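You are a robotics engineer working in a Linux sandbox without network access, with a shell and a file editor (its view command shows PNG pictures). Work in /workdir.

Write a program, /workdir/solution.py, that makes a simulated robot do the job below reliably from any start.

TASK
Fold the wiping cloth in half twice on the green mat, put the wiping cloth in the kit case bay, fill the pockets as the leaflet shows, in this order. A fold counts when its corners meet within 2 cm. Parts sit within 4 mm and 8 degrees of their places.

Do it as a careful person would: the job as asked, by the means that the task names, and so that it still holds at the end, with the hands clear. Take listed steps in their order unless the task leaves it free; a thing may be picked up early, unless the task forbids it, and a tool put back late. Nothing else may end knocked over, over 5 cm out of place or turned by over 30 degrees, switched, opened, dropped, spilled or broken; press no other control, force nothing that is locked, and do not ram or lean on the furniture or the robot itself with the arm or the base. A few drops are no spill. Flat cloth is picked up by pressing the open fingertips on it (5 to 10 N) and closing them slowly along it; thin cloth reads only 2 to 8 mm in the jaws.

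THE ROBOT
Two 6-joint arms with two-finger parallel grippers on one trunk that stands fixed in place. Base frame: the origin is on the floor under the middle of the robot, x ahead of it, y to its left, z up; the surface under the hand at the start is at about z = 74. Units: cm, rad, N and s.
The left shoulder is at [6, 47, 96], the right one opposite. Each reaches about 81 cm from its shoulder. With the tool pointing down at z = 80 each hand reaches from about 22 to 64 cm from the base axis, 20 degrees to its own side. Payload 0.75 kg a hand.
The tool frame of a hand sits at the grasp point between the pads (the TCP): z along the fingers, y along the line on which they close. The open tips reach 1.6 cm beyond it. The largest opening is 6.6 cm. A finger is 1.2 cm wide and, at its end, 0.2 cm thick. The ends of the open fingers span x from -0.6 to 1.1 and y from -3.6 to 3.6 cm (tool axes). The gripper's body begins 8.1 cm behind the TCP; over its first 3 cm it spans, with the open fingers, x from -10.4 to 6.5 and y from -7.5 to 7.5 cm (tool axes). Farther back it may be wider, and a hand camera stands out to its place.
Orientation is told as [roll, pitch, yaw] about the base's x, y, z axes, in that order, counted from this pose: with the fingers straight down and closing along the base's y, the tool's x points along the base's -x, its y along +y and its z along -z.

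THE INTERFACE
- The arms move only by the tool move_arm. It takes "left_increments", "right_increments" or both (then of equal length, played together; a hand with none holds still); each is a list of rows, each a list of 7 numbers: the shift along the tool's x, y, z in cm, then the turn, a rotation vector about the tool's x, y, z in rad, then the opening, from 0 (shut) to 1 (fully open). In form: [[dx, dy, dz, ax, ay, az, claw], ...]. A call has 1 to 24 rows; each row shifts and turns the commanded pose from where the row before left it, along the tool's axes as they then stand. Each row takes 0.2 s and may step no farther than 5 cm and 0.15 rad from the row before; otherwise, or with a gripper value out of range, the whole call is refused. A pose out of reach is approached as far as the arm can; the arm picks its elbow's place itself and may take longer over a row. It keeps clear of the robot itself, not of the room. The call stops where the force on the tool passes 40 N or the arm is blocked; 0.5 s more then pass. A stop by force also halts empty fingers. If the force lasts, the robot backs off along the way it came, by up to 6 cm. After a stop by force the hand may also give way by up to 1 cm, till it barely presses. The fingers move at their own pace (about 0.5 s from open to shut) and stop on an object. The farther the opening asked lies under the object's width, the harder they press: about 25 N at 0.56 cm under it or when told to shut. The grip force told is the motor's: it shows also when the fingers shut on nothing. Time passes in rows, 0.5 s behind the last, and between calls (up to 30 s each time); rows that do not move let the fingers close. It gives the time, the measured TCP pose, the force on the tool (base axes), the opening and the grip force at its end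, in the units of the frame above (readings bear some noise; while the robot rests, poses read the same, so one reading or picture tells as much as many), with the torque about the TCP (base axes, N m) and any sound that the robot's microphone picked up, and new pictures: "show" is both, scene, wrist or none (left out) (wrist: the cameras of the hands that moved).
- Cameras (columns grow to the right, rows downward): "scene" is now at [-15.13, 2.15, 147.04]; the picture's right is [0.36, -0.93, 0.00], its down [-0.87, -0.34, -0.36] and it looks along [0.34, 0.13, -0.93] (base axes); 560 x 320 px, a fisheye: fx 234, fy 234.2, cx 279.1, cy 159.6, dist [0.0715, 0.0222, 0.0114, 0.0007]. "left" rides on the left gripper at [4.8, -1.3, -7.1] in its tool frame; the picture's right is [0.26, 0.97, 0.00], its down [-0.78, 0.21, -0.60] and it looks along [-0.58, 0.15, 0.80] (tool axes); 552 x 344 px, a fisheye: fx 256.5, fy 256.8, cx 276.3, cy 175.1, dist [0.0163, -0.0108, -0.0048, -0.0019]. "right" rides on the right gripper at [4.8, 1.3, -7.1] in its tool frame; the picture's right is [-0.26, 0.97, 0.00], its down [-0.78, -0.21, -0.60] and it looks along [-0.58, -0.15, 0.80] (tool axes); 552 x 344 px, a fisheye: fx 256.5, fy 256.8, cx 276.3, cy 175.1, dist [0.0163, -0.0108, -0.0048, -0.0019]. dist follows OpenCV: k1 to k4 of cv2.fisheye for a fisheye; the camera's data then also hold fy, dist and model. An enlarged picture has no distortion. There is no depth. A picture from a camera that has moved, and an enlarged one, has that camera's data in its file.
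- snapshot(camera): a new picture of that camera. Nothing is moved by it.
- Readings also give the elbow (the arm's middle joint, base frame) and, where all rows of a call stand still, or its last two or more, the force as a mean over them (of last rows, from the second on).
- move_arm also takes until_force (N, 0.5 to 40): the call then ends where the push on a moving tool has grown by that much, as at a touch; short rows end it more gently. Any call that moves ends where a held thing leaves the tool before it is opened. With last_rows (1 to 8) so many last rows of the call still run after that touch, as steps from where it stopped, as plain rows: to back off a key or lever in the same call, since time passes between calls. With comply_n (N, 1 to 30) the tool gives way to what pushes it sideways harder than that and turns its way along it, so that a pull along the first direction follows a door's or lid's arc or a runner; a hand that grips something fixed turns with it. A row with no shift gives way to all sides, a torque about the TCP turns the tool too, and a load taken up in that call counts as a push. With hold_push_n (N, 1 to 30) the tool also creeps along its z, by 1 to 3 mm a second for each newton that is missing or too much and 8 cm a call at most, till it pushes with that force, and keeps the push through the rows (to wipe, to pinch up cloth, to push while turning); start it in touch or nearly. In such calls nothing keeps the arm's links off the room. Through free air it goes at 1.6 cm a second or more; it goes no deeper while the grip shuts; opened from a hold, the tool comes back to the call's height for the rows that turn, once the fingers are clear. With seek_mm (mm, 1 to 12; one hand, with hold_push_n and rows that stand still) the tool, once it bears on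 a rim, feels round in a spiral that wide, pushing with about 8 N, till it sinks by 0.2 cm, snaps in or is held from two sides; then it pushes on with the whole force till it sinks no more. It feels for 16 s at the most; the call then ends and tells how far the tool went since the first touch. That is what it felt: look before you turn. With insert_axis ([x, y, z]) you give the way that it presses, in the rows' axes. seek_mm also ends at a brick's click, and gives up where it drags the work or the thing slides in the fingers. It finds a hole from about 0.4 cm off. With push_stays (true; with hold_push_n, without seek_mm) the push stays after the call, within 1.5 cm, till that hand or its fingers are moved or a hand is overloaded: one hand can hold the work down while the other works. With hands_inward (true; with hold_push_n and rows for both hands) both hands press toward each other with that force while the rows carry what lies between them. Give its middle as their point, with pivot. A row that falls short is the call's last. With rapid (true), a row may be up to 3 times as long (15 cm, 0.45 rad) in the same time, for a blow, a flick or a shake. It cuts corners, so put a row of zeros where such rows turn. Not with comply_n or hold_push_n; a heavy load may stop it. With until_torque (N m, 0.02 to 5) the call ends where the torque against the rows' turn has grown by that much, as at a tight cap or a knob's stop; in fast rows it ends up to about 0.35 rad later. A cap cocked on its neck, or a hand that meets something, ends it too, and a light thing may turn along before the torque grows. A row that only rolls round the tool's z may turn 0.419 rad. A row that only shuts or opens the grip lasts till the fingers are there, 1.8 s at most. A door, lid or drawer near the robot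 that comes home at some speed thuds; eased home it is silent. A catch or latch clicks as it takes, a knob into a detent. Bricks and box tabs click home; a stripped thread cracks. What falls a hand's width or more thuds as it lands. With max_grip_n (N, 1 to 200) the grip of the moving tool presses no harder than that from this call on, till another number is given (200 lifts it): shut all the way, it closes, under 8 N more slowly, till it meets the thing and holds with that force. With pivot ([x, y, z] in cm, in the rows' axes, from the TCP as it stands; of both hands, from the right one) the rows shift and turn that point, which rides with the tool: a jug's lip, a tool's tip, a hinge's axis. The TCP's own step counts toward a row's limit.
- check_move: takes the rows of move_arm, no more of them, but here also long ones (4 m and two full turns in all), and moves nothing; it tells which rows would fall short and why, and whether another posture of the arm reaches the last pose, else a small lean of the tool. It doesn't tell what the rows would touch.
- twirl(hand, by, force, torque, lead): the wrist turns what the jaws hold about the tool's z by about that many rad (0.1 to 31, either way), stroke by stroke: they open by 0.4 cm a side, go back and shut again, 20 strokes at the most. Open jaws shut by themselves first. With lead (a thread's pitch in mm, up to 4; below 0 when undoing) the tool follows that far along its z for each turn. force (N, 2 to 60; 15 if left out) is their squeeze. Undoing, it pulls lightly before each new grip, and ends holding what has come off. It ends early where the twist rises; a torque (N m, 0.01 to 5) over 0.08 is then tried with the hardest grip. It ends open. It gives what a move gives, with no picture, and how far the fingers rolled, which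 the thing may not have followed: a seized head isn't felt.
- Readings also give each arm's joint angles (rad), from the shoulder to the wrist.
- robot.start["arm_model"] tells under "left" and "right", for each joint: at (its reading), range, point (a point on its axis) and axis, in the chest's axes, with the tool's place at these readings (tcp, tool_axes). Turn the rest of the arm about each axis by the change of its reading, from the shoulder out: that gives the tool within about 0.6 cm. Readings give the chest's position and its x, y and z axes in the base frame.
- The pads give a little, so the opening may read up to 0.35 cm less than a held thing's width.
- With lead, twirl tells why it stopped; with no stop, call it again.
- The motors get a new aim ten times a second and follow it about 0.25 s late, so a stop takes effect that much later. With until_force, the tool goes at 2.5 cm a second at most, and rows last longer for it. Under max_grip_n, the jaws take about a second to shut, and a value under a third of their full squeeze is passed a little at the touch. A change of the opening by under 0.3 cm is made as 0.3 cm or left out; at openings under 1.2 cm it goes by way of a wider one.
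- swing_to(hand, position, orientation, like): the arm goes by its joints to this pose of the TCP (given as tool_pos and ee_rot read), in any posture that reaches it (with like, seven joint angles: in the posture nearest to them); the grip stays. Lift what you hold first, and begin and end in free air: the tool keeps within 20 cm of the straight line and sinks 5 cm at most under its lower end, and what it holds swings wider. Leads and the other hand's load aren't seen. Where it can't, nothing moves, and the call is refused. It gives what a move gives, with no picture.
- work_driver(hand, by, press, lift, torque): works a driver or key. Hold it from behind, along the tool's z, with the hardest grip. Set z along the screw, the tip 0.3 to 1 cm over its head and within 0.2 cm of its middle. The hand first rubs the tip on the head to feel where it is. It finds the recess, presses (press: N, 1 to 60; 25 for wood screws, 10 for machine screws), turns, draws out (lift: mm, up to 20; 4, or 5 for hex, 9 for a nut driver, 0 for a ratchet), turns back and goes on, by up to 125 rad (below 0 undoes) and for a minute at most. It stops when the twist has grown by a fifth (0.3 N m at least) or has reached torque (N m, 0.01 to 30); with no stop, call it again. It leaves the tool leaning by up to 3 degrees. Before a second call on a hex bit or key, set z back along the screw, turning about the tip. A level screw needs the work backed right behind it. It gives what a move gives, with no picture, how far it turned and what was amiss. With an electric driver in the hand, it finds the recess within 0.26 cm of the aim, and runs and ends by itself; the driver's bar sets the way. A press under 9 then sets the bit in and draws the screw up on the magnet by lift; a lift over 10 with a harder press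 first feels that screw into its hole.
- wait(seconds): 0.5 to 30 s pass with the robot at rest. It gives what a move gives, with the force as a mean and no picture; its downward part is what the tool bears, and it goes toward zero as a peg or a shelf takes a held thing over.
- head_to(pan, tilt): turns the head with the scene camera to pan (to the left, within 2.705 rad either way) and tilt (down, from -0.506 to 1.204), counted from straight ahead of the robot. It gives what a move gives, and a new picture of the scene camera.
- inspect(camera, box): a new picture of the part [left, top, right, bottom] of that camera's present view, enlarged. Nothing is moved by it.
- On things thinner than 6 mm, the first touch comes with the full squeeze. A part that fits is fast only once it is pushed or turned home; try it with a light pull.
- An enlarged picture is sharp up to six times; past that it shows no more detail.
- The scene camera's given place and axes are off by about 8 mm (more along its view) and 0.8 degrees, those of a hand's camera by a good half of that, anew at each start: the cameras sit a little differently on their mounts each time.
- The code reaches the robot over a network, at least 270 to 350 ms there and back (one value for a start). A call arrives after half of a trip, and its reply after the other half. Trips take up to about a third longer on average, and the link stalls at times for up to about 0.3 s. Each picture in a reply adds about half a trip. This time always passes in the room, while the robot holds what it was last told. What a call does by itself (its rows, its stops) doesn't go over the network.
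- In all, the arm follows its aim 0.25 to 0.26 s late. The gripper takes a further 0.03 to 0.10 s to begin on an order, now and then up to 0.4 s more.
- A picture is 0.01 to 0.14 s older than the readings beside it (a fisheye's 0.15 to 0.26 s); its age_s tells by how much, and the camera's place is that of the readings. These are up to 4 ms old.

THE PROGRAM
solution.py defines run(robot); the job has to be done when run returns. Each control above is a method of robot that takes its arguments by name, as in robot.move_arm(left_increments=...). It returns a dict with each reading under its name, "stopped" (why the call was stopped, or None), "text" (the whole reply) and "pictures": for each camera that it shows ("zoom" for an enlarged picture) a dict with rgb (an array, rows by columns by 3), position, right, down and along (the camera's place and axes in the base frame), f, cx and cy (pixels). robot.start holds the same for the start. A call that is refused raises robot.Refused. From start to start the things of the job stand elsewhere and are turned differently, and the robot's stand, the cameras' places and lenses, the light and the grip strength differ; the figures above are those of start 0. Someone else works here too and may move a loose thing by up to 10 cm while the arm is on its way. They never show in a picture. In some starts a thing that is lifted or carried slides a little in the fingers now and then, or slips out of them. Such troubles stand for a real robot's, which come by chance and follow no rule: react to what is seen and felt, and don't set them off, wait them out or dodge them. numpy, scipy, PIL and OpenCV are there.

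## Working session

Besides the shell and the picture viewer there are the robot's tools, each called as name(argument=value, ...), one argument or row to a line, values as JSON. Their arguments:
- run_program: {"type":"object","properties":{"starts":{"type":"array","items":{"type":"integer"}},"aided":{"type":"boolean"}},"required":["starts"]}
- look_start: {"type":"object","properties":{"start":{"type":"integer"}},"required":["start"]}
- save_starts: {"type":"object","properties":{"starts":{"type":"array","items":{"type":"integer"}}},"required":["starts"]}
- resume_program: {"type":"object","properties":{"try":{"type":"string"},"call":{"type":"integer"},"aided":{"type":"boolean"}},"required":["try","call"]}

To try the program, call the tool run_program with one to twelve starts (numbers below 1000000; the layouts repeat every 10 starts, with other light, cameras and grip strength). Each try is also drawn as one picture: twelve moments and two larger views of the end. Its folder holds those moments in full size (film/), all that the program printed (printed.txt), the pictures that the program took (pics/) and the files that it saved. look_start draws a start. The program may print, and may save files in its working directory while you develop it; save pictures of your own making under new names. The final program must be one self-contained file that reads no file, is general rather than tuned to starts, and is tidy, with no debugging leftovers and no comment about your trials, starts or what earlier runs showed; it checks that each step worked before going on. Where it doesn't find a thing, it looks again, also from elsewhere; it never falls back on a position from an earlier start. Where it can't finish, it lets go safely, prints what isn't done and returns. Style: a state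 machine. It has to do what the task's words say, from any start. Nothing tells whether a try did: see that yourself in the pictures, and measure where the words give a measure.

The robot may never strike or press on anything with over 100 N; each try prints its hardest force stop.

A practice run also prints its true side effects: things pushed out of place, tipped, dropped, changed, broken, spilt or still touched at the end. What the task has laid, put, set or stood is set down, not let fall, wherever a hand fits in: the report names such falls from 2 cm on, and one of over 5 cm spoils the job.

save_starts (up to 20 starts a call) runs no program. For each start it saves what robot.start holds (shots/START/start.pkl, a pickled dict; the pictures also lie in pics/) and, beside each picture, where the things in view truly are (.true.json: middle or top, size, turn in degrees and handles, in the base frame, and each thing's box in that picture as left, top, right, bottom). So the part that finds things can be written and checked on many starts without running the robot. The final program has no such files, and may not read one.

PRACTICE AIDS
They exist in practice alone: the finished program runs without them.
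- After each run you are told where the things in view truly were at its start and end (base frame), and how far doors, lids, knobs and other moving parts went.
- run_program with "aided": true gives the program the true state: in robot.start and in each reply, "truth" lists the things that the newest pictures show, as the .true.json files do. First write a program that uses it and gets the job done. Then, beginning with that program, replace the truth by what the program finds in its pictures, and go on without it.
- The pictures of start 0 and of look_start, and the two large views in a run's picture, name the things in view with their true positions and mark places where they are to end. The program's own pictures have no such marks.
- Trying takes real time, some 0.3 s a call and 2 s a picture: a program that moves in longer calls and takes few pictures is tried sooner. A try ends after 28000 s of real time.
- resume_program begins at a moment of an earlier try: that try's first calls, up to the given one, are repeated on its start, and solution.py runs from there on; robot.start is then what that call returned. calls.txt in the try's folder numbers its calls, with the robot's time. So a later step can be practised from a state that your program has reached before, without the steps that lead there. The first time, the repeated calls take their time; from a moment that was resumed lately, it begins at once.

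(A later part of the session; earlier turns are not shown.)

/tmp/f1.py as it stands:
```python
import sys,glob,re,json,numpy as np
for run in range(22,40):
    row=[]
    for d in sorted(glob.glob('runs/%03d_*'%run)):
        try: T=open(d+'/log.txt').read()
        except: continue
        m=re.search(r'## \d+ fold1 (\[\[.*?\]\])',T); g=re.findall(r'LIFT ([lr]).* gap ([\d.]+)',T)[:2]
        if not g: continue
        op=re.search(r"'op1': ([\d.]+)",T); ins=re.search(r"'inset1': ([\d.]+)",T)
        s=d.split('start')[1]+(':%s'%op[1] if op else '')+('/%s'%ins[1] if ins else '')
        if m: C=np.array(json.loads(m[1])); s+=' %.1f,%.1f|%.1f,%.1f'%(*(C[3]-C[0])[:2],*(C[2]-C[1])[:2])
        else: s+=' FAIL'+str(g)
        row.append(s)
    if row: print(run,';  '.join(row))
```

```bash
cd /workdir; ls; ls dev src; wc -l src/* dev/*.py; cat src/40_cloth.py
```

```text
__pycache__
dev
pics
runs
shots
solution.py
src
start0
view
dev:
a1.py
a2.py
a3.py
a4.py
an6.py
base.py
build.sh
cal.pkl
common.py
dry.py
e1.py
e10.py
e11.py
e12.py
e13.py
e14.py
e15.py
e16.py
e17.py
e18.py
e19.py
e2.py
e20.py
e3.py
e4.py
e5.py
e6.py
e7.py
e8.py
e9.py
f1.py
g1.py
k.py
kin.py
load.py
m.sh
mont.py
off.py
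old_cloth_031.py
old_cloth_032.py
old_cloth_033.py
old_cloth_034.py
old_cloth_035.py
overview.py
pic.py
prim.py
prim2.py
prim3.py
prim4.py
prim5.py
prim6.py
prim7.py
prim8.py
res.py
s.sh
spy.py
st.py
sum.sh
t_cal.py
vis0.py
xlib.py

src:
10_geom.py
20_arm.py
30_mat.py
40_cloth.py
   136 src/10_geom.py
   201 src/20_arm.py
   144 src/30_mat.py
   345 src/40_cloth.py
    14 dev/a1.py
    20 dev/a2.py
     9 dev/a3.py
    36 dev/a4.py
    12 dev/an6.py
    45 dev/base.py
    35 dev/common.py
    20 dev/dry.py
    26 dev/e1.py
    61 dev/e10.py
    72 dev/e11.py
    34 dev/e12.py
    25 dev/e13.py
    26 dev/e14.py
     5 dev/e15.py
    13 dev/e16.py
    15 dev/e17.py
    17 dev/e18.py
    20 dev/e19.py
    52 dev/e2.py
    17 dev/e20.py
    60 dev/e3.py
    44 dev/e4.py
    38 dev/e5.py
    37 dev/e6.py
    59 dev/e7.py
    71 dev/e8.py
    36 dev/e9.py
     6 dev/f1.py
    13 dev/g1.py
    29 dev/k.py
    22 dev/kin.py
    17 dev/load.py
    14 dev/mont.py
    15 dev/off.py
   266 dev/old_cloth_031.py
   230 dev/old_cloth_032.py
   270 dev/old_cloth_033.py
   276 dev/old_cloth_034.py
   286 dev/old_cloth_035.py
    23 dev/overview.py
    11 dev/pic.py
    52 dev/prim.py
    74 dev/prim2.py
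    62 dev/prim3.py
    18 dev/prim4.py
    40 dev/prim5.py
    38 dev/prim6.py
    68 dev/prim7.py
    73 dev/prim8.py
     7 dev/res.py
    35 dev/spy.py
     9 dev/st.py
    15 dev/t_cal.py
    57 dev/vis0.py
    74 dev/xlib.py
  3845 total


# ---------------------------------------------------------------- seeing the cloth

class Cloth:
    """The cloth's outline as the scene camera shows it."""

    STEP = 0.15

    def __init__(self, rig, centre, span=50.0, height=0.2, width=None, yaw=0.0):
        self.view = rig.zoom(rectangle(at(centre, TABLE), yaw, span, width or span))
        grid = level_grid(at(centre, TABLE + height), yaw, span, width or span, self.STEP)
        mask = sample(yellow_mask(self.view).astype(np.float32), self.view.project(grid)) > 0.5
        self.points = grid[largest(ndimage.binary_opening(mask, iterations=2))] * [1, 1, 0]
        self.area = len(self.points) * self.STEP ** 2
        if self.area < 8:
            raise Trouble("the cloth is not in view")
        middle, sides, angle = cv2.minAreaRect(self.points[:, :2].astype(np.float32))
        self.centre = at(middle, 0)
        self.length, self.width = max(sides), min(sides)
        self.yaw = np.radians(angle) + (np.pi / 2 if sides[1] > sides[0] else 0)

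    def axis(self, direction):
        """The direction along the cloth's sides that is nearest to this one."""
        return toward(heading(direction) + wrap(self.yaw - heading(direction), np.pi / 2))

    def corner(self, direction):
        return self.points[np.argmax(self.points @ direction)]

    def edge(self, point, direction):
        """Where the line through this point leaves the cloth in this direction."""
        offsets = self.points - point
        return point + direction * (offsets[abs(offsets @ left_of(direction)) < 0.6] @ direction).max()


# ---------------------------------------------------------------- handling cloth

def park(rig, arms=None):
    rig.move({arm: [arm.upright([34, 33 * arm.side, 98], -0.9 * arm.side)] for arm in arms or rig.arms})


def withdraw(rig, arms):
    """Takes the hands up and outward, then out of the scene camera's way."""
    rig.move({arm: [arm.reaching(at(arm.tip + [1, 4 * arm.side, 0], 90), arm.pose.R)] for arm in arms})
    park(rig, arms)


def press_on(rig, goals, opening, force, plumb=False):
    """Lowers the fingertips onto the cloth and presses them on it."""
    for height, step in ((6, 3.0), (2.2, 2.0), (1.2, 0.5), (0.4, 0.4)):
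        rig.move({arm: [raised(goal, height)] for arm, goal in goals.items()}, step, still=1, opening=opening)
    push = dict(hold_push_n=force, **(downward(goals) if plumb else {}))
    rig.grip(goals, [opening] * 8, **push)
    return push


def closing_gaps(opening, last=0.0):
    return [*np.linspace(opening, 1.3, int((opening - 1.3) / 0.45) + 1), last, last, last]


def pinch(rig, plans, force, plumb=False):
    """Presses the open fingers on the cloth and closes them along it, by each arm's (pose, opening) steps."""
    opening = next(iter(plans.values()))[0][1]
    push = press_on(rig, {arm: plan[0][0] for arm, plan in plans.items()}, opening, force, plumb)
    for _ in range(4):
        if rig.follow(plans, **push):
            break
        plans = {arm: plan[min(sum(gap > arm.gap for _, gap in plan[1:]), len(plan) - 3):]
                 for arm, plan in plans.items()}


def edge_pinch_plan(edge, inward, R, opening, thickness, most, margin=0.9, last=0.0):
    """Steps in which one finger stays on the cloth while the other sweeps its edge in along the mat."""
    pinned = at(edge, TABLE) + inward * (opening - margin)
    plan = []
    for gap in closing_gaps(opening, last):
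        angle = min(np.arcsin(min(thickness / max(gap, 1.3), 1)), most)
        height = (max(gap, 0.5) / 2 + 0.2) * np.sin(angle) + 0.5 * abs(R[2, 0])
        plan.append((tipped(pinned - inward * gap / 2 * np.cos(angle) + UP * height, tilt(inward, angle) @ R), gap))
    return plan


def across(arm, tips, closing, least=0.0, facing=1):
    """The tool's turn with a level closing line, leaned inward about that line as far as the reach needs."""
    inward = left_of(closing) * -np.sign(left_of(closing)[1]) * arm.side
    R = rz(heading(inward * facing)) @ TOOL_DOWN
    return tilt(inward, arm.lean_for([tip + UP * height for tip in tips for height in (0, 5)], R, inward, least)) @ R


def let_go(rig, shifts, openings):
    """Opens the fingers step by step, each hand shifting by half of its opening along its direction."""
    rig.play({arm: [(direction * step / 2, STILL, opening) for step, opening in zip(np.diff([0, *openings]), openings)]
              for arm, direction in shifts.items()})


def slide(rig, holds, centre, goal, angle, thickness, stretch=0.04):
    """Slides the cloth under a shut fingertip of each hand, turning it about its centre."""
    steps = np.linspace(0, 1, int(max(abs(angle) * 12, norm((goal - centre)[:2])) / 1.2) + 3)
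    plans = {}
    for arm, hold in holds.items():
        tips = [at(centre + (goal - centre) * t + rz(angle * t) @ (hold - centre) * (1 + stretch * min(1, 4 * t)),
                   TABLE + thickness) for t in steps]
        out = toward(arm.bearing(tips[-1]))
        turns = [rz(arm.bearing(tips[-1]) + angle * (t - 1) * OPT['spin'] - 0.8) @ TOOL_DOWN for t in steps]
        lean = arm.lean_for(tips, turns[-1], out)
        plans[arm] = [(tipped(tip, tilt(out, max(lean * t, arm.lean_for([tip], R, out))) @ R), 0.0) for t, tip, R in zip(steps, tips, turns)]
        plans[arm] += plans[arm][-1:]
    press_on(rig, {arm: plan[0][0] for arm, plan in plans.items()}, 0.0, 4)
    rig.follow(plans, hold_push_n=4)
    rig.move({arm: [raised(arm.pose, 10)] for arm in holds}, step=2)
    withdraw(rig, holds)


def downward(arms):
    """The option that makes the hands press straight down, however they lean."""
    return dict(insert_axis=[float(v) for v in unit(sum(arm.aim.T @ -UP for arm in arms))])


def frame_of(cloth):
    """The middle of the cloth's corners, the direction of its sides that run ahead, and their length."""
    ahead = cloth.axis(AHEAD)
    corners = np.array([cloth.corner(ahead * a + left_of(ahead) * b) for a, b in ((1, 1), (1, -1), (-1, -1), (-1, 1))])
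    sides = corners[:2] - corners[:1:-1]
    if cloth.width > 0.8 * cloth.length:
        return corners.mean(0), unit(unit(corners[:2] - corners[2:]).sum(0)), norm(corners - corners.mean(0)).mean() * np.sqrt(2)
    return corners.mean(0), unit(sides.sum(0)), norm(sides).mean()


def laying_path(drop, low):
    """Stations (way back, height, share of the final lean) that lay down a cloth hanging by this much."""
    return [(0, drop + 0.9, 0), (5, drop - 2.4, 0.2), (drop / 2 + 3, drop / 2, 0.7), (drop + 1, low + 1.5, 1), (drop + 3, low, 1)]


def pinch_plan(spot, R, opening=4.4):
    return [(tipped(at(spot, TABLE + 0.15 + 0.5 * abs(R[2, 0])), R), gap) for gap in closing_gaps(opening)]


def fold_by_hanging(rig, cloth, goal):
    """Lifts the cloth by the middle of its sides, so that its halves hang together, and lays it down so."""
    centre, ahead, length = frame_of(cloth)
    offsets = {arm: left_of(ahead) * arm.side * (length / 2 - 1.9) for arm in rig.arms}
    turns = {arm: tilt(-ahead, OPT['bias']) @ across(arm, [at(centre + offsets[arm] + ahead, TABLE)], ahead) for arm in rig.arms}
    pinch(rig, {arm: pinch_plan(centre + offsets[arm], turns[arm], OPT['op1']) for arm in rig.arms}, OPT['f1'], True)

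    def go(*stations, **options):
        rig.move({arm: [arm.reaching(at(point + rz(-heading(ahead) * turned) @ offsets[arm] * 0.99, TABLE + height),
                                     tilt(AHEAD, lean * 0.4) @ rz(-heading(ahead) * turned) @ turns[arm])
                        for point, height, turned, lean in stations] for arm in rig.arms}, **options)

    go((centre, 7, 0, 0), step=1.5, still=1)
    state(rig, 'LIFT')
    if min(arm.gap for arm in rig.arms) < 0.1:
        return False
    drop = length / 2 - 1.7
    begin = goal + AHEAD * 11.25
    end = begin - AHEAD * (drop + 3)
    go((centre, drop + 4, 0, 0), step=2)
    go(*[(centre + (begin - centre) * t, drop + 4, t, 0) for t in (0.25, 0.5, 0.75, 1)], step=2, still=3)
    go(*[(begin - AHEAD * back, height, 1, lean) for back, height, lean in laying_path(drop, 1.1)], step=1.2, still=1)
    let_go(rig, {arm: -AHEAD for arm in rig.arms}, (1.5, 2.6, 2.6))
    go((end - AHEAD * 3.2, 2.6, 1, 1), (end - AHEAD * 4.2, 10, 1, 1), step=1.2)
    withdraw(rig, rig.arms)
    return True


def flat_hand(tip, inward, roll, gap, most=1.05):
    """The pose that lies as flat as the table lets it, with the lower fingertip (or the shut tips) at this point."""
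    body = np.array([[x, y, -8.1 - TIP] for x in (-10.4, 6.5) for y in (-7.5, 7.5)])
    for lean in np.arange(most, 0, -0.02):
        R = tilt(inward, lean) @ rz(heading(-left_of(inward)) + roll) @ TOOL_DOWN
        middle = tip + R[:, 1] * np.sign(R[2, 1]) * gap / 2
        if (middle + body @ R.T)[:, 2].min() > TABLE + 0.9:
            return tipped(middle, R)


def raise_arch(rig, edge, inward):
    """Pushes the cloth's edge in with one finger of the left hand, so that all layers arch up between its fingers."""
    R = tilt(inward, OPT['hover']) @ across(rig.left, [at(edge, TABLE)], inward, 0.74)
    plan = []
    for t in [*np.linspace(0, 1, 9), 1]:
        gap = FULL_GAP + (OPT['gap'] - FULL_GAP) * t
        depth = -1.0 + (OPT['push'] + 1.0) * t + gap / 2
        plan.append((tipped(at(edge + inward * depth, TABLE + 0.3 + gap / 2 * OPT['hover']), R), gap))
    rig.move({rig.left: [raised(plan[0][0], 12)]}, opening=FULL_GAP)
    push = press_on(rig, {rig.left: plan[0][0]}, FULL_GAP, 6, True)
    state(rig, 'pressed', [rig.left])
    rig.follow({rig.left: plan}, **push)
    return at(rig.left.tip, 0)


def grip_arch(rig, mouth, inward):
    """Slips a finger of the right hand into the arch and shuts on its crown."""
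    arm, opening = rig.right, OPT['op3']
    pose = lambda depth, height, gap=opening: flat_hand(at(mouth + inward * depth, TABLE + height), inward, 0.0, gap)
    rig.move({arm: [tipped(at(mouth - inward * 10, 90), tilt(inward, 0.75) @ TOOL_DOWN), pose(-3, 8)]}, opening=opening)
    for height, step in ((2.2, 2.0), (1.1, 0.5), (0.3, 0.4)):
        rig.move({arm: [raised(pose(-1.5, 0.2), height)]}, step, still=1)
    down = dict(hold_push_n=3, **downward([arm]))
    rig.grip([arm], [opening] * 5, **down)
    look(rig, 'arch', mouth, 20); rig.snapshot(arm)
    rig.follow({arm: [(pose(depth, 0.2), opening) for depth in [*np.linspace(-1.5, OPT['under'], 9), OPT['under']]]}, **down)
    look(rig, 'under', mouth, 20); rig.snapshot(arm)
    rig.follow({arm: [(pose(OPT['under'], 0.2 + 1.3 * (1 - gap / opening), gap), gap) for gap in closing_gaps(opening)]})
    look(rig, 'shut', mouth, 20); state(rig, 'SHUT', [arm])


def fold_by_turning(rig, cloth, farthest):
    """Turns the strip's near half over like a page. Its open side is on the right."""
    left, right = rig.arms
    ahead = cloth.axis(AHEAD)
    aside = left_of(ahead)
    near, spine = cloth.corner(-ahead - aside), cloth.corner(aside - ahead)
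    width = (spine - near) @ aside
    crown = raise_arch(rig, cloth.edge(near + aside * OPT['inset'], -ahead), ahead)
    corner = Cloth(rig, near + ahead * 3, 14).corner(-ahead - aside); C = tell(rig, 'pushed')
    note('corner', corner, C[1], C[2], 'moved', (corner - near) @ rz(heading(ahead)), 'crown', (crown - corner) @ ahead)
    grip_arch(rig, corner + ahead * OPT['flap'], aside)
    flap, depth = (right.tip - corner) @ ahead + 0.1, (right.tip - corner) @ aside
    rig.move({left: [Pose(left.pose.p + UP * 4 + aside * 2, left.pose.R), Pose(left.pose.p + UP * 9 + aside * 17, left.pose.R)]}, step=2)
    rig.move({right: [Pose(right.pose.p - ahead * OPT['push'] / 2, right.pose.R)]}, step=0.7, still=1)
    seen = Cloth(rig, near + aside * 8 + ahead * 4, 26); C = tell(rig, 'held')
    note('FLAP', *((C[[1, 2]] - right.tip) @ rz(heading(ahead))), 'for', round(flap, 1), round(depth, 1), 'gap', right.gap)
    edge = seen.edge(seen.corner(aside - ahead) - aside * OPT['spine'], -ahead)
    R = across(left, [at(edge, TABLE)], ahead, 0.3)
    pinch(rig, {left: edge_pinch_plan(edge, ahead, R, 4.8, 0.15, 0.1)}, 7, True)
    ends = {left: (OPT['hem'], width - OPT['spine'] + 0.3), right: (flap, depth)}
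    rig.move({left: [raised(left.pose, 5)], right: [raised(right.pose, 4)]}, step=1.5, still=1)
    state(rig, 'LIFT'); C = look(rig, 'lift2', near + aside * 8, 26); note('FLAP', *((C[[1, 2]] - right.tip) @ right.pose.R))
    if min(arm.gap for arm in rig.arms) < 0.1:
        return False
    far, radius = near + ahead * (farthest - near[0]), 12.7

    def go(*stations, **options):
        paths = {arm: [] for arm in rig.arms}
        for back, height, roll in stations:
            tips = {arm: at(far - ahead * (along + back) + aside * inset, TABLE + height) for arm, (along, inset) in ends.items()}
            paths[left].append(left.reaching(tips[left], R))
            paths[right].append(flat_hand(at(tips[right], TABLE + max(height, OPT['low'])), aside, -roll, 0.0, 1.15))
        rig.move(paths, **options)

    go((radius + 6, 9, 0.8), (radius + 3, radius - 0.3, 1.3), step=1.5, still=2)
    seen = Cloth(rig, far + ahead * 3 + aside * 3, 14, width=20, yaw=heading(ahead)); C = tell(rig, 'top2')
    far = seen.corner(ahead - aside)
    ahead = -left_of(unit(seen.edge(far + aside * 8 - ahead * 2, ahead) - seen.edge(far + aside * 1.5 - ahead * 2, ahead)))
    ahead = toward(np.clip(heading(ahead), -0.2, 0.2))
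    aside = left_of(ahead)
    note('far', far, C[0], C[3], 'yaw', heading(ahead).round(2))
    go((radius - 1, radius - 1, 1.7), (radius - 4, radius - 3, 2.1), (4, 6.2, 2.7), (1.2, 3.9, 3.0), step=1.5, still=1)
    go((0.3, 2.8, 3.05), step=0.7, still=1)
    go((0, 1.8, 3.05), step=0.5, still=1)
    C = look(rig, 'laid2', far - ahead * 8 + aside * 8, 28); note('tip', right.tip - far, 'FLAP', *((C[[1, 2]] - right.tip) @ right.pose.R))

    def free_right():
        let_go(rig, {right: STILL}, (1.5, 1.9, 1.9))
        held = right.pose
        rig.move({right: [Pose(held.p - aside * 4.5 + UP * 2.5, held.R), Pose(held.p - aside * 7 + UP * 9, held.R @ rz(-0.4))]}, step=1.0)

    def free_left():
        let_go(rig, {left: STILL}, (1.5, 2.6, 2.6))
        rig.move({left: [Pose(left.pose.p + ahead * 0.7 + UP * 4, left.pose.R), Pose(left.pose.p + ahead * 1.5 + aside * 3 + UP * 10, left.pose.R)]}, step=1.2)

    steps = [free_right, free_left][::OPT['order']]
    steps[0](); look(rig, 'out2', far - ahead * 8 + aside * 8, 28); steps[1]()
    rig.move({right: [right.upright([42, -25, 96], -1.5)]})
    withdraw(rig, rig.arms)
    return True


def twist(rig, centre, goal, angle):
    """Turns and shifts the folded cloth under the open fingertips of the nearer hand."""
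    arm = rig.left if centre[1] + goal[1] > 0 else rig.right
    steps = np.linspace(0, 1, int(max(abs(angle) / 0.1, norm((goal - centre)[:2]))) + 3)
    plan = []
    for t in [*steps, 1]:
        tip = at(centre + (goal - centre) * t, TABLE + 0.7)
        R = rz(arm.bearing(goal) + angle * (t - 0.5)) @ TOOL_DOWN
        out = unit(at(R[:, 0], 0)) * np.sign(R[:, 0] @ (tip - arm.shoulder))
        plan.append((tipped(tip, tilt(out, arm.lean_for([tip], R, out)) @ R), FULL_GAP))
    rig.move({arm: [raised(plan[0][0], 14)]}, opening=FULL_GAP)
    press_on(rig, {arm: plan[0][0]}, FULL_GAP, 5)
    rig.follow({arm: plan}, hold_push_n=5)
    rig.move({arm: [raised(arm.pose, 10)]}, step=2)
    withdraw(rig, [arm])


def shovel(rig, edge, out):
    """Slips a finger of the right hand under the cloth's edge, while the left hand holds the cloth down, and shuts."""
    arm = rig.right
    spot = at(edge - out * OPT['pin'], TABLE + 0.7)
    pin = tipped(spot, across(rig.left, [spot], left_of(out), 0.68))

    def pose(depth, height, gap=FULL_GAP, aside=0.0):
        lean = 0.8 + (OPT['ramp'] - 0.8) * gap / FULL_GAP
        lower = out * np.cos(lean) - UP * np.sin(lean)
        return tipped(at(edge - out * depth + left_of(out) * aside, TABLE + height) - lower * (gap / 2 + 0.2),
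                      tilt(-out, lean) @ rz(heading(left_of(out))) @ TOOL_DOWN)

    rig.move({rig.left: [raised(pin, 12)]}, opening=0)
    push = press_on(rig, {rig.left: pin}, 0.0, 5, True)
    rig.grip([rig.left], [0.0] * 2, **push, push_stays=True)
    rig.move({arm: [arm.reaching(at(edge + out * 10, 90), tilt(-out, 0.65) @ rz(heading(left_of(out))) @ TOOL_DOWN), pose(-2, 8)]}, opening=FULL_GAP)
    for height, step in ((2.2, 2.0), (1.2, 0.5), (0.3, 0.4)):
        rig.move({arm: [pose(-1.5, height)]}, step, still=1)
    down = dict(hold_push_n=OPT['down'], insert_axis=[float(v) for v in arm.aim.T @ -UP])
    rig.grip([arm], [FULL_GAP] * 6, **down)
    low = lambda: rz(-heading(-out)) @ (arm.tip + arm.pose.R[:, 1] * -np.sign(arm.pose.R[2, 1]) * (arm.gap / 2 + 0.2) - edge)
    note('down', low(), arm.force); look(rig, 'down3', edge, 20)
    depths = np.linspace(-1.5, OPT['under'], 13)
    rig.follow({arm: [(pose(depth, 0, aside=OPT['saw'] * np.sin(k * np.pi / 3)), FULL_GAP) for k, depth in enumerate(depths)] + [(pose(depths[-1], 0), FULL_GAP)]}, **down)
    note('under', low()); look(rig, 'under3', edge, 20); rig.snapshot(arm)
    depth = low()[0]
    rig.follow({arm: [(pose(depth, 0.1 * (FULL_GAP - gap), gap), gap) for gap in closing_gaps(FULL_GAP)]})
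    note('shut', low(), arm.gap); look(rig, 'shut3', edge, 20)
    rig.move({rig.left: [raised(rig.left.pose, 5), Pose(rig.left.pose.p + UP * 8 - out * 6, rig.left.pose.R)]}, step=2)


def draw_into_bay(rig, cloth, bay, entry, half):
    """Takes the folded cloth by its spine and draws it over the case's rim, so that it never hangs."""
    arm = rig.right
    out = cloth.axis(entry)
    edge = cloth.edge(cloth.centre, out)
    R = rz(heading(left_of(out))) @ TOOL_DOWN
    shovel(rig, edge, out)
    withdraw(rig, [rig.left])
    hold = at(arm.tip, 0)
    depth = 2.0
    line = at(bay, 0)
    rim, end = line - entry * half, line + entry * (min(half - 0.6, 9.3) - depth)
    angle = wrap(heading(entry) - heading(out))

    def pose(point, height, turned=1, lead=0.7):
        return arm.reaching(at(point, TABLE + height), rz(angle * turned) @ tilt(out, -lead) @ R)

    rig.move({arm: [pose(hold + out * 1.0, 4, 0, 0.78)]}, step=1, still=1)
    state(rig, 'LIFT', [arm]); look(rig, 'lift3', hold - out * 4, 30)
    lead = 0.35
    high = 9.0
    rig.move({arm: [pose(rim - entry * 13, 6.5), pose(rim - entry * 5, high)]}, step=1.2, still=1)
    rig.settle({arm: pose(rim - entry * 5, high)}, 0.5); look(rig, 'rim3', rim - entry * 8, 36)
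    rig.move({arm: [pose(rim + entry * 3, high), pose(rim + entry * 8, high - 2)]}, step=1.2, still=1); look(rig, 'half3', rim, 36)
    rig.move({arm: [pose(end - entry * 3, 4.3, 1, lead), pose(end, 3.0, 1, lead)]}, step=1.2, still=1); look(rig, 'in3', bay, 36)
    rig.move({arm: [pose(end, 1.7, 1, lead)]}, step=1, still=1)
    let_go(rig, {arm: STILL}, (1.8, 2.8, 2.8))
    rig.move({arm: [pose(end + entry * 1.8, 6, 1, lead), pose(end + entry * 1.8, 14, 1, lead)]}, step=1.2)
    rig.move({arm: [arm.upright([25, -55, 102], 0)]})
```

```bash
cd /workdir; cat dev/base.py dev/f1.py dev/spy.py dev/build.sh dev/pic.py
```

```text
OPT={}
def survey(rig):
    rig.move({a:[a.upright([30,45*a.side,106],0)] for a in rig.arms})
    rig.aim_head(0,0.8)
    sc=rig.zoom(rectangle(np.array([46,4,74.]),0,56,62)); mat=find_mat(sc); V=[]
    for dx,dy,z,yaw,lean in ((-14,16,100,0,0),(-16,16,89,0,0),(-6,16,92,.7,.55),(0,17,92,2.6,0),(0,26,97,2.0,0),(-14,17,89,1.5,0)):
        rig.move({a:[a.upright(at(mat,z)+[dx,dy*a.side,0],-yaw*a.side,lean)] for a in rig.arms},still=3)
        V+=[(a,rig.snapshot(a)) for a in rig.arms]
    mat,ag=calibrate_arms(rig,mat,V); ag2=calibrate_scene(rig,mat,sc)
    note('mat',mat*[1,1,57.3],ag,ag2,'rise',rig.left.rise,'dq',*[np.degrees(a.error[6:]) for a in rig.arms])
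    pickle.dump((mat,rig.scene_error,[(a.error,a.rise) for a in rig.arms]),open('cal.pkl','wb'))
    return mat
def spread(C):
    D=norm(C[:,None]-C[None]); E=norm((C[:,None]-C[None])[...,:2])
    return 'pairs %s diag %s xy %.1f'%(np.array([D[0,3],D[1,2],D[0,1],D[2,3]]).round(1),np.array([D[0,2],D[1,3]]).round(1),E.max())
def tell(rig,tag):
    t=TRUTH['wiping cloth']; C=np.array(t['own_corners'])
    note('##',len(rig.robot.log),tag,t['own_corners'],t['lies_open'],t['top_z'],spread(C)); return C
def look(rig,tag,c,w=40):
    rig.zoom(rectangle(at(c,75),0,w,w)); return tell(rig,tag)
def rel(C,yaw=0): return ((C-at(C.mean(0),74))@rz(yaw)).round(1).tolist()
def true_bay():
    B=np.array(TRUTH['kit case bay']['top']); k=(B-TRUTH['kit case']['centre'])*[1,1,0]; ax=unit(left_of(k))
    to=min([ax,-ax,unit(k),-unit(k)],key=lambda x:abs(wrap(heading(x)+1.571))); return B,to,12.2 if abs(to@ax)>.5 else 9.7
def first(rig,mat,Y):
    park(rig); c=Cloth(rig,mat,54); tell(rig,'start'); note('seen',c.centre,c.length,c.width,c.area)
    goal=np.array([42.,(Y+c.centre[1])/2,0])
    if not fold_by_hanging(rig,c,goal): return
    c=Cloth(rig,goal,44); C=tell(rig,'fold1'); note('MISS1',(C[3]-C[0])[:2].round(1),(C[2]-C[1])[:2].round(1))
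    y=c.axis(LEFT); x=-left_of(y); goal=np.array([OPT['X'],Y,0])
    slide(rig,{a:c.centre+y*a.side*OPT['arm']+x*a.side*OPT['leadin'] for a in rig.arms},c.centre,goal,-heading(y)-OPT['over'],.3)
    c=Cloth(rig,goal,44); C=tell(rig,'turned'); note('MISS1',(C[3]-C[0])[:2].round(1),(C[2]-C[1])[:2].round(1),'len',norm(C[0]-C[1]).round(1),norm(C[2]-C[3]).round(1),heading(c.axis(AHEAD)).round(2))
    return c
def second(rig,c,mat):
    p=np.array([41.,c.centre[1],0])
    p[0]=43
    if not fold_by_turning(rig,c,50.5): return
    c=Cloth(rig,p,32,.4); C=tell(rig,'fold2'); note('MISS2',rel(C),spread(C)); return c if c.length<21 else None
def third(rig,c):
    B,to,half=true_bay(); goal=at(B-to*(half+26.3),0)
    goal+=left_of(to)*(np.clip(goal[0],35,47)-goal[0])
    twist(rig,c.centre,goal,wrap(heading(to)-heading(c.axis(-AHEAD))))
    c=Cloth(rig,goal,32,.4); C=tell(rig,'twisted'); note('MISST',rel(C,heading(to)),spread(C),wrap(heading(to)-heading(c.axis(to))).round(2),(c.centre-goal).round(1))
    B,to,half=true_bay()
    draw_into_bay(rig,c,B,to,half); C=look(rig,'bay',B,36); note('MISS3',rel(C,heading(to)),spread(C),TRUTH['wiping cloth']['lies_open'],'case',(true_bay()[0]-B).round(1))
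def main(robot):
    rig=Rig(robot); mat=survey(rig); v=NO//10%100%12; Y=[9.7,5,5,5,5,5,5,7.5,5,5][NO%10]
    F=dict(push=[3.6,4.4][v%2],inset=[3.2,4.0,4.8][v%3],gap=[4.2,5.2][v//6],hover=[.08,.12][v//3%2],order=[1,-1][v//2%2],low=[2.2,2.8][(v+1)//2%2])
    T=dict(pin=5,under=2.8,saw=0,ramp=1.05,down=3)
    OPT.update(F,**T,spin=1,arm=12,leadin=2,op3=5.0,spine=1.8,hem=3.8,f1=7,op1=4.4,X=42.8,over=.1,bias=.01,flap=3.6); note('VAR',F)
    c=first(rig,mat,Y); c=c and second(rig,c,mat)


import os, pickle, time, traceback
np.set_printoptions(precision=2, suppress=True, linewidth=220)
_out = []
def note(*a):
    if not _out: _out.append(open('log.txt', 'w', buffering=1))
    print(*a, file=_out[0])
TRUTH = {}
NO = int(os.getcwd().split('start')[-1].split('_')[0]) if 'start' in os.getcwd() else 0
class Spy:
    def __init__(s, robot):
        s._r = robot; s.start = robot.start; s.Refused = robot.Refused; s.log = []; s._upd(robot.start); s.t0 = time.time()
        pickle.dump(robot.start, open('start.pkl', 'wb'))
    def _upd(s, r):
        for t in r.get('truth') or []: TRUTH[t['name']] = t
    def __getattr__(s, name):
        def f(**kw):
            t = time.time(); r = getattr(s._r, name)(**kw); s._upd(r)
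            s.log.append(dict(n=len(s.log) + 1, name=name, kw=kw, wall=time.time() - t, r={k: v for k, v in r.items() if k != 'pictures'},
                              pics={c: {a: b for a, b in p.items() if a != 'rgb'} for c, p in (r.get('pictures') or {}).items()}))
            if r.get('stopped') or 'out of reach' in r['text']:
                note('   !!', len(s.log), name, r.get('stopped'), [l for l in r['text'].split('\n') if 'out of reach' in l])
            return r
        return f
    def save(s): pickle.dump(s.log, open('log.pkl', 'wb'))
def state(rig, tag, arms=None):
    for a in arms or rig.arms:
        P = a.pose
        note(len(rig.robot.log), tag, a.name[0], P.p, 'tilt', np.degrees(P.R[:2, 2]).round(1), 'F', a.force, 'Tx %.2f' % (P.R.T @ a.torque)[0], 'gap', a.gap, a.squeeze)
def run(robot):
    spy = Spy(robot)
    try: main(spy)
    except Exception: note(traceback.format_exc()); print(traceback.format_exc()[-600:])
    finally: spy.save(); note('wall', time.time() - spy.t0)
#!/bin/bash
cd /workdir; cat src/[1-8]*.py dev/spy.py "$@" > solution.py; python3 -m py_compile solution.py && echo built
"pic.py out cols size RUNGLOB tag...: montage of the zooms logged under these tags"
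import sys,glob,re
exec(open('/workdir/dev/load.py').read()); sys.path.insert(0,'/workdir/dev'); from mont import mont
F=[]
for g in sys.argv[4].split(','):
  for d in sorted(glob.glob('/workdir/runs/'+g)):
    r=Run(os.path.basename(d)); T={m[1]:int(m[0]) for m in re.findall(r'## (\d+) (\w+)',open(d+'/log.txt').read())}
    for t in sys.argv[5:]:
        t,_,o=t.partition('@'); ks=[k for k,p in enumerate(r.pics) if p[0]['n']==T.get(t)]
        if ks: F.append(r.pics[ks[0]+int(o or 0)][3])
mont(F,sys.argv[1],int(sys.argv[2]),int(sys.argv[3]))
```

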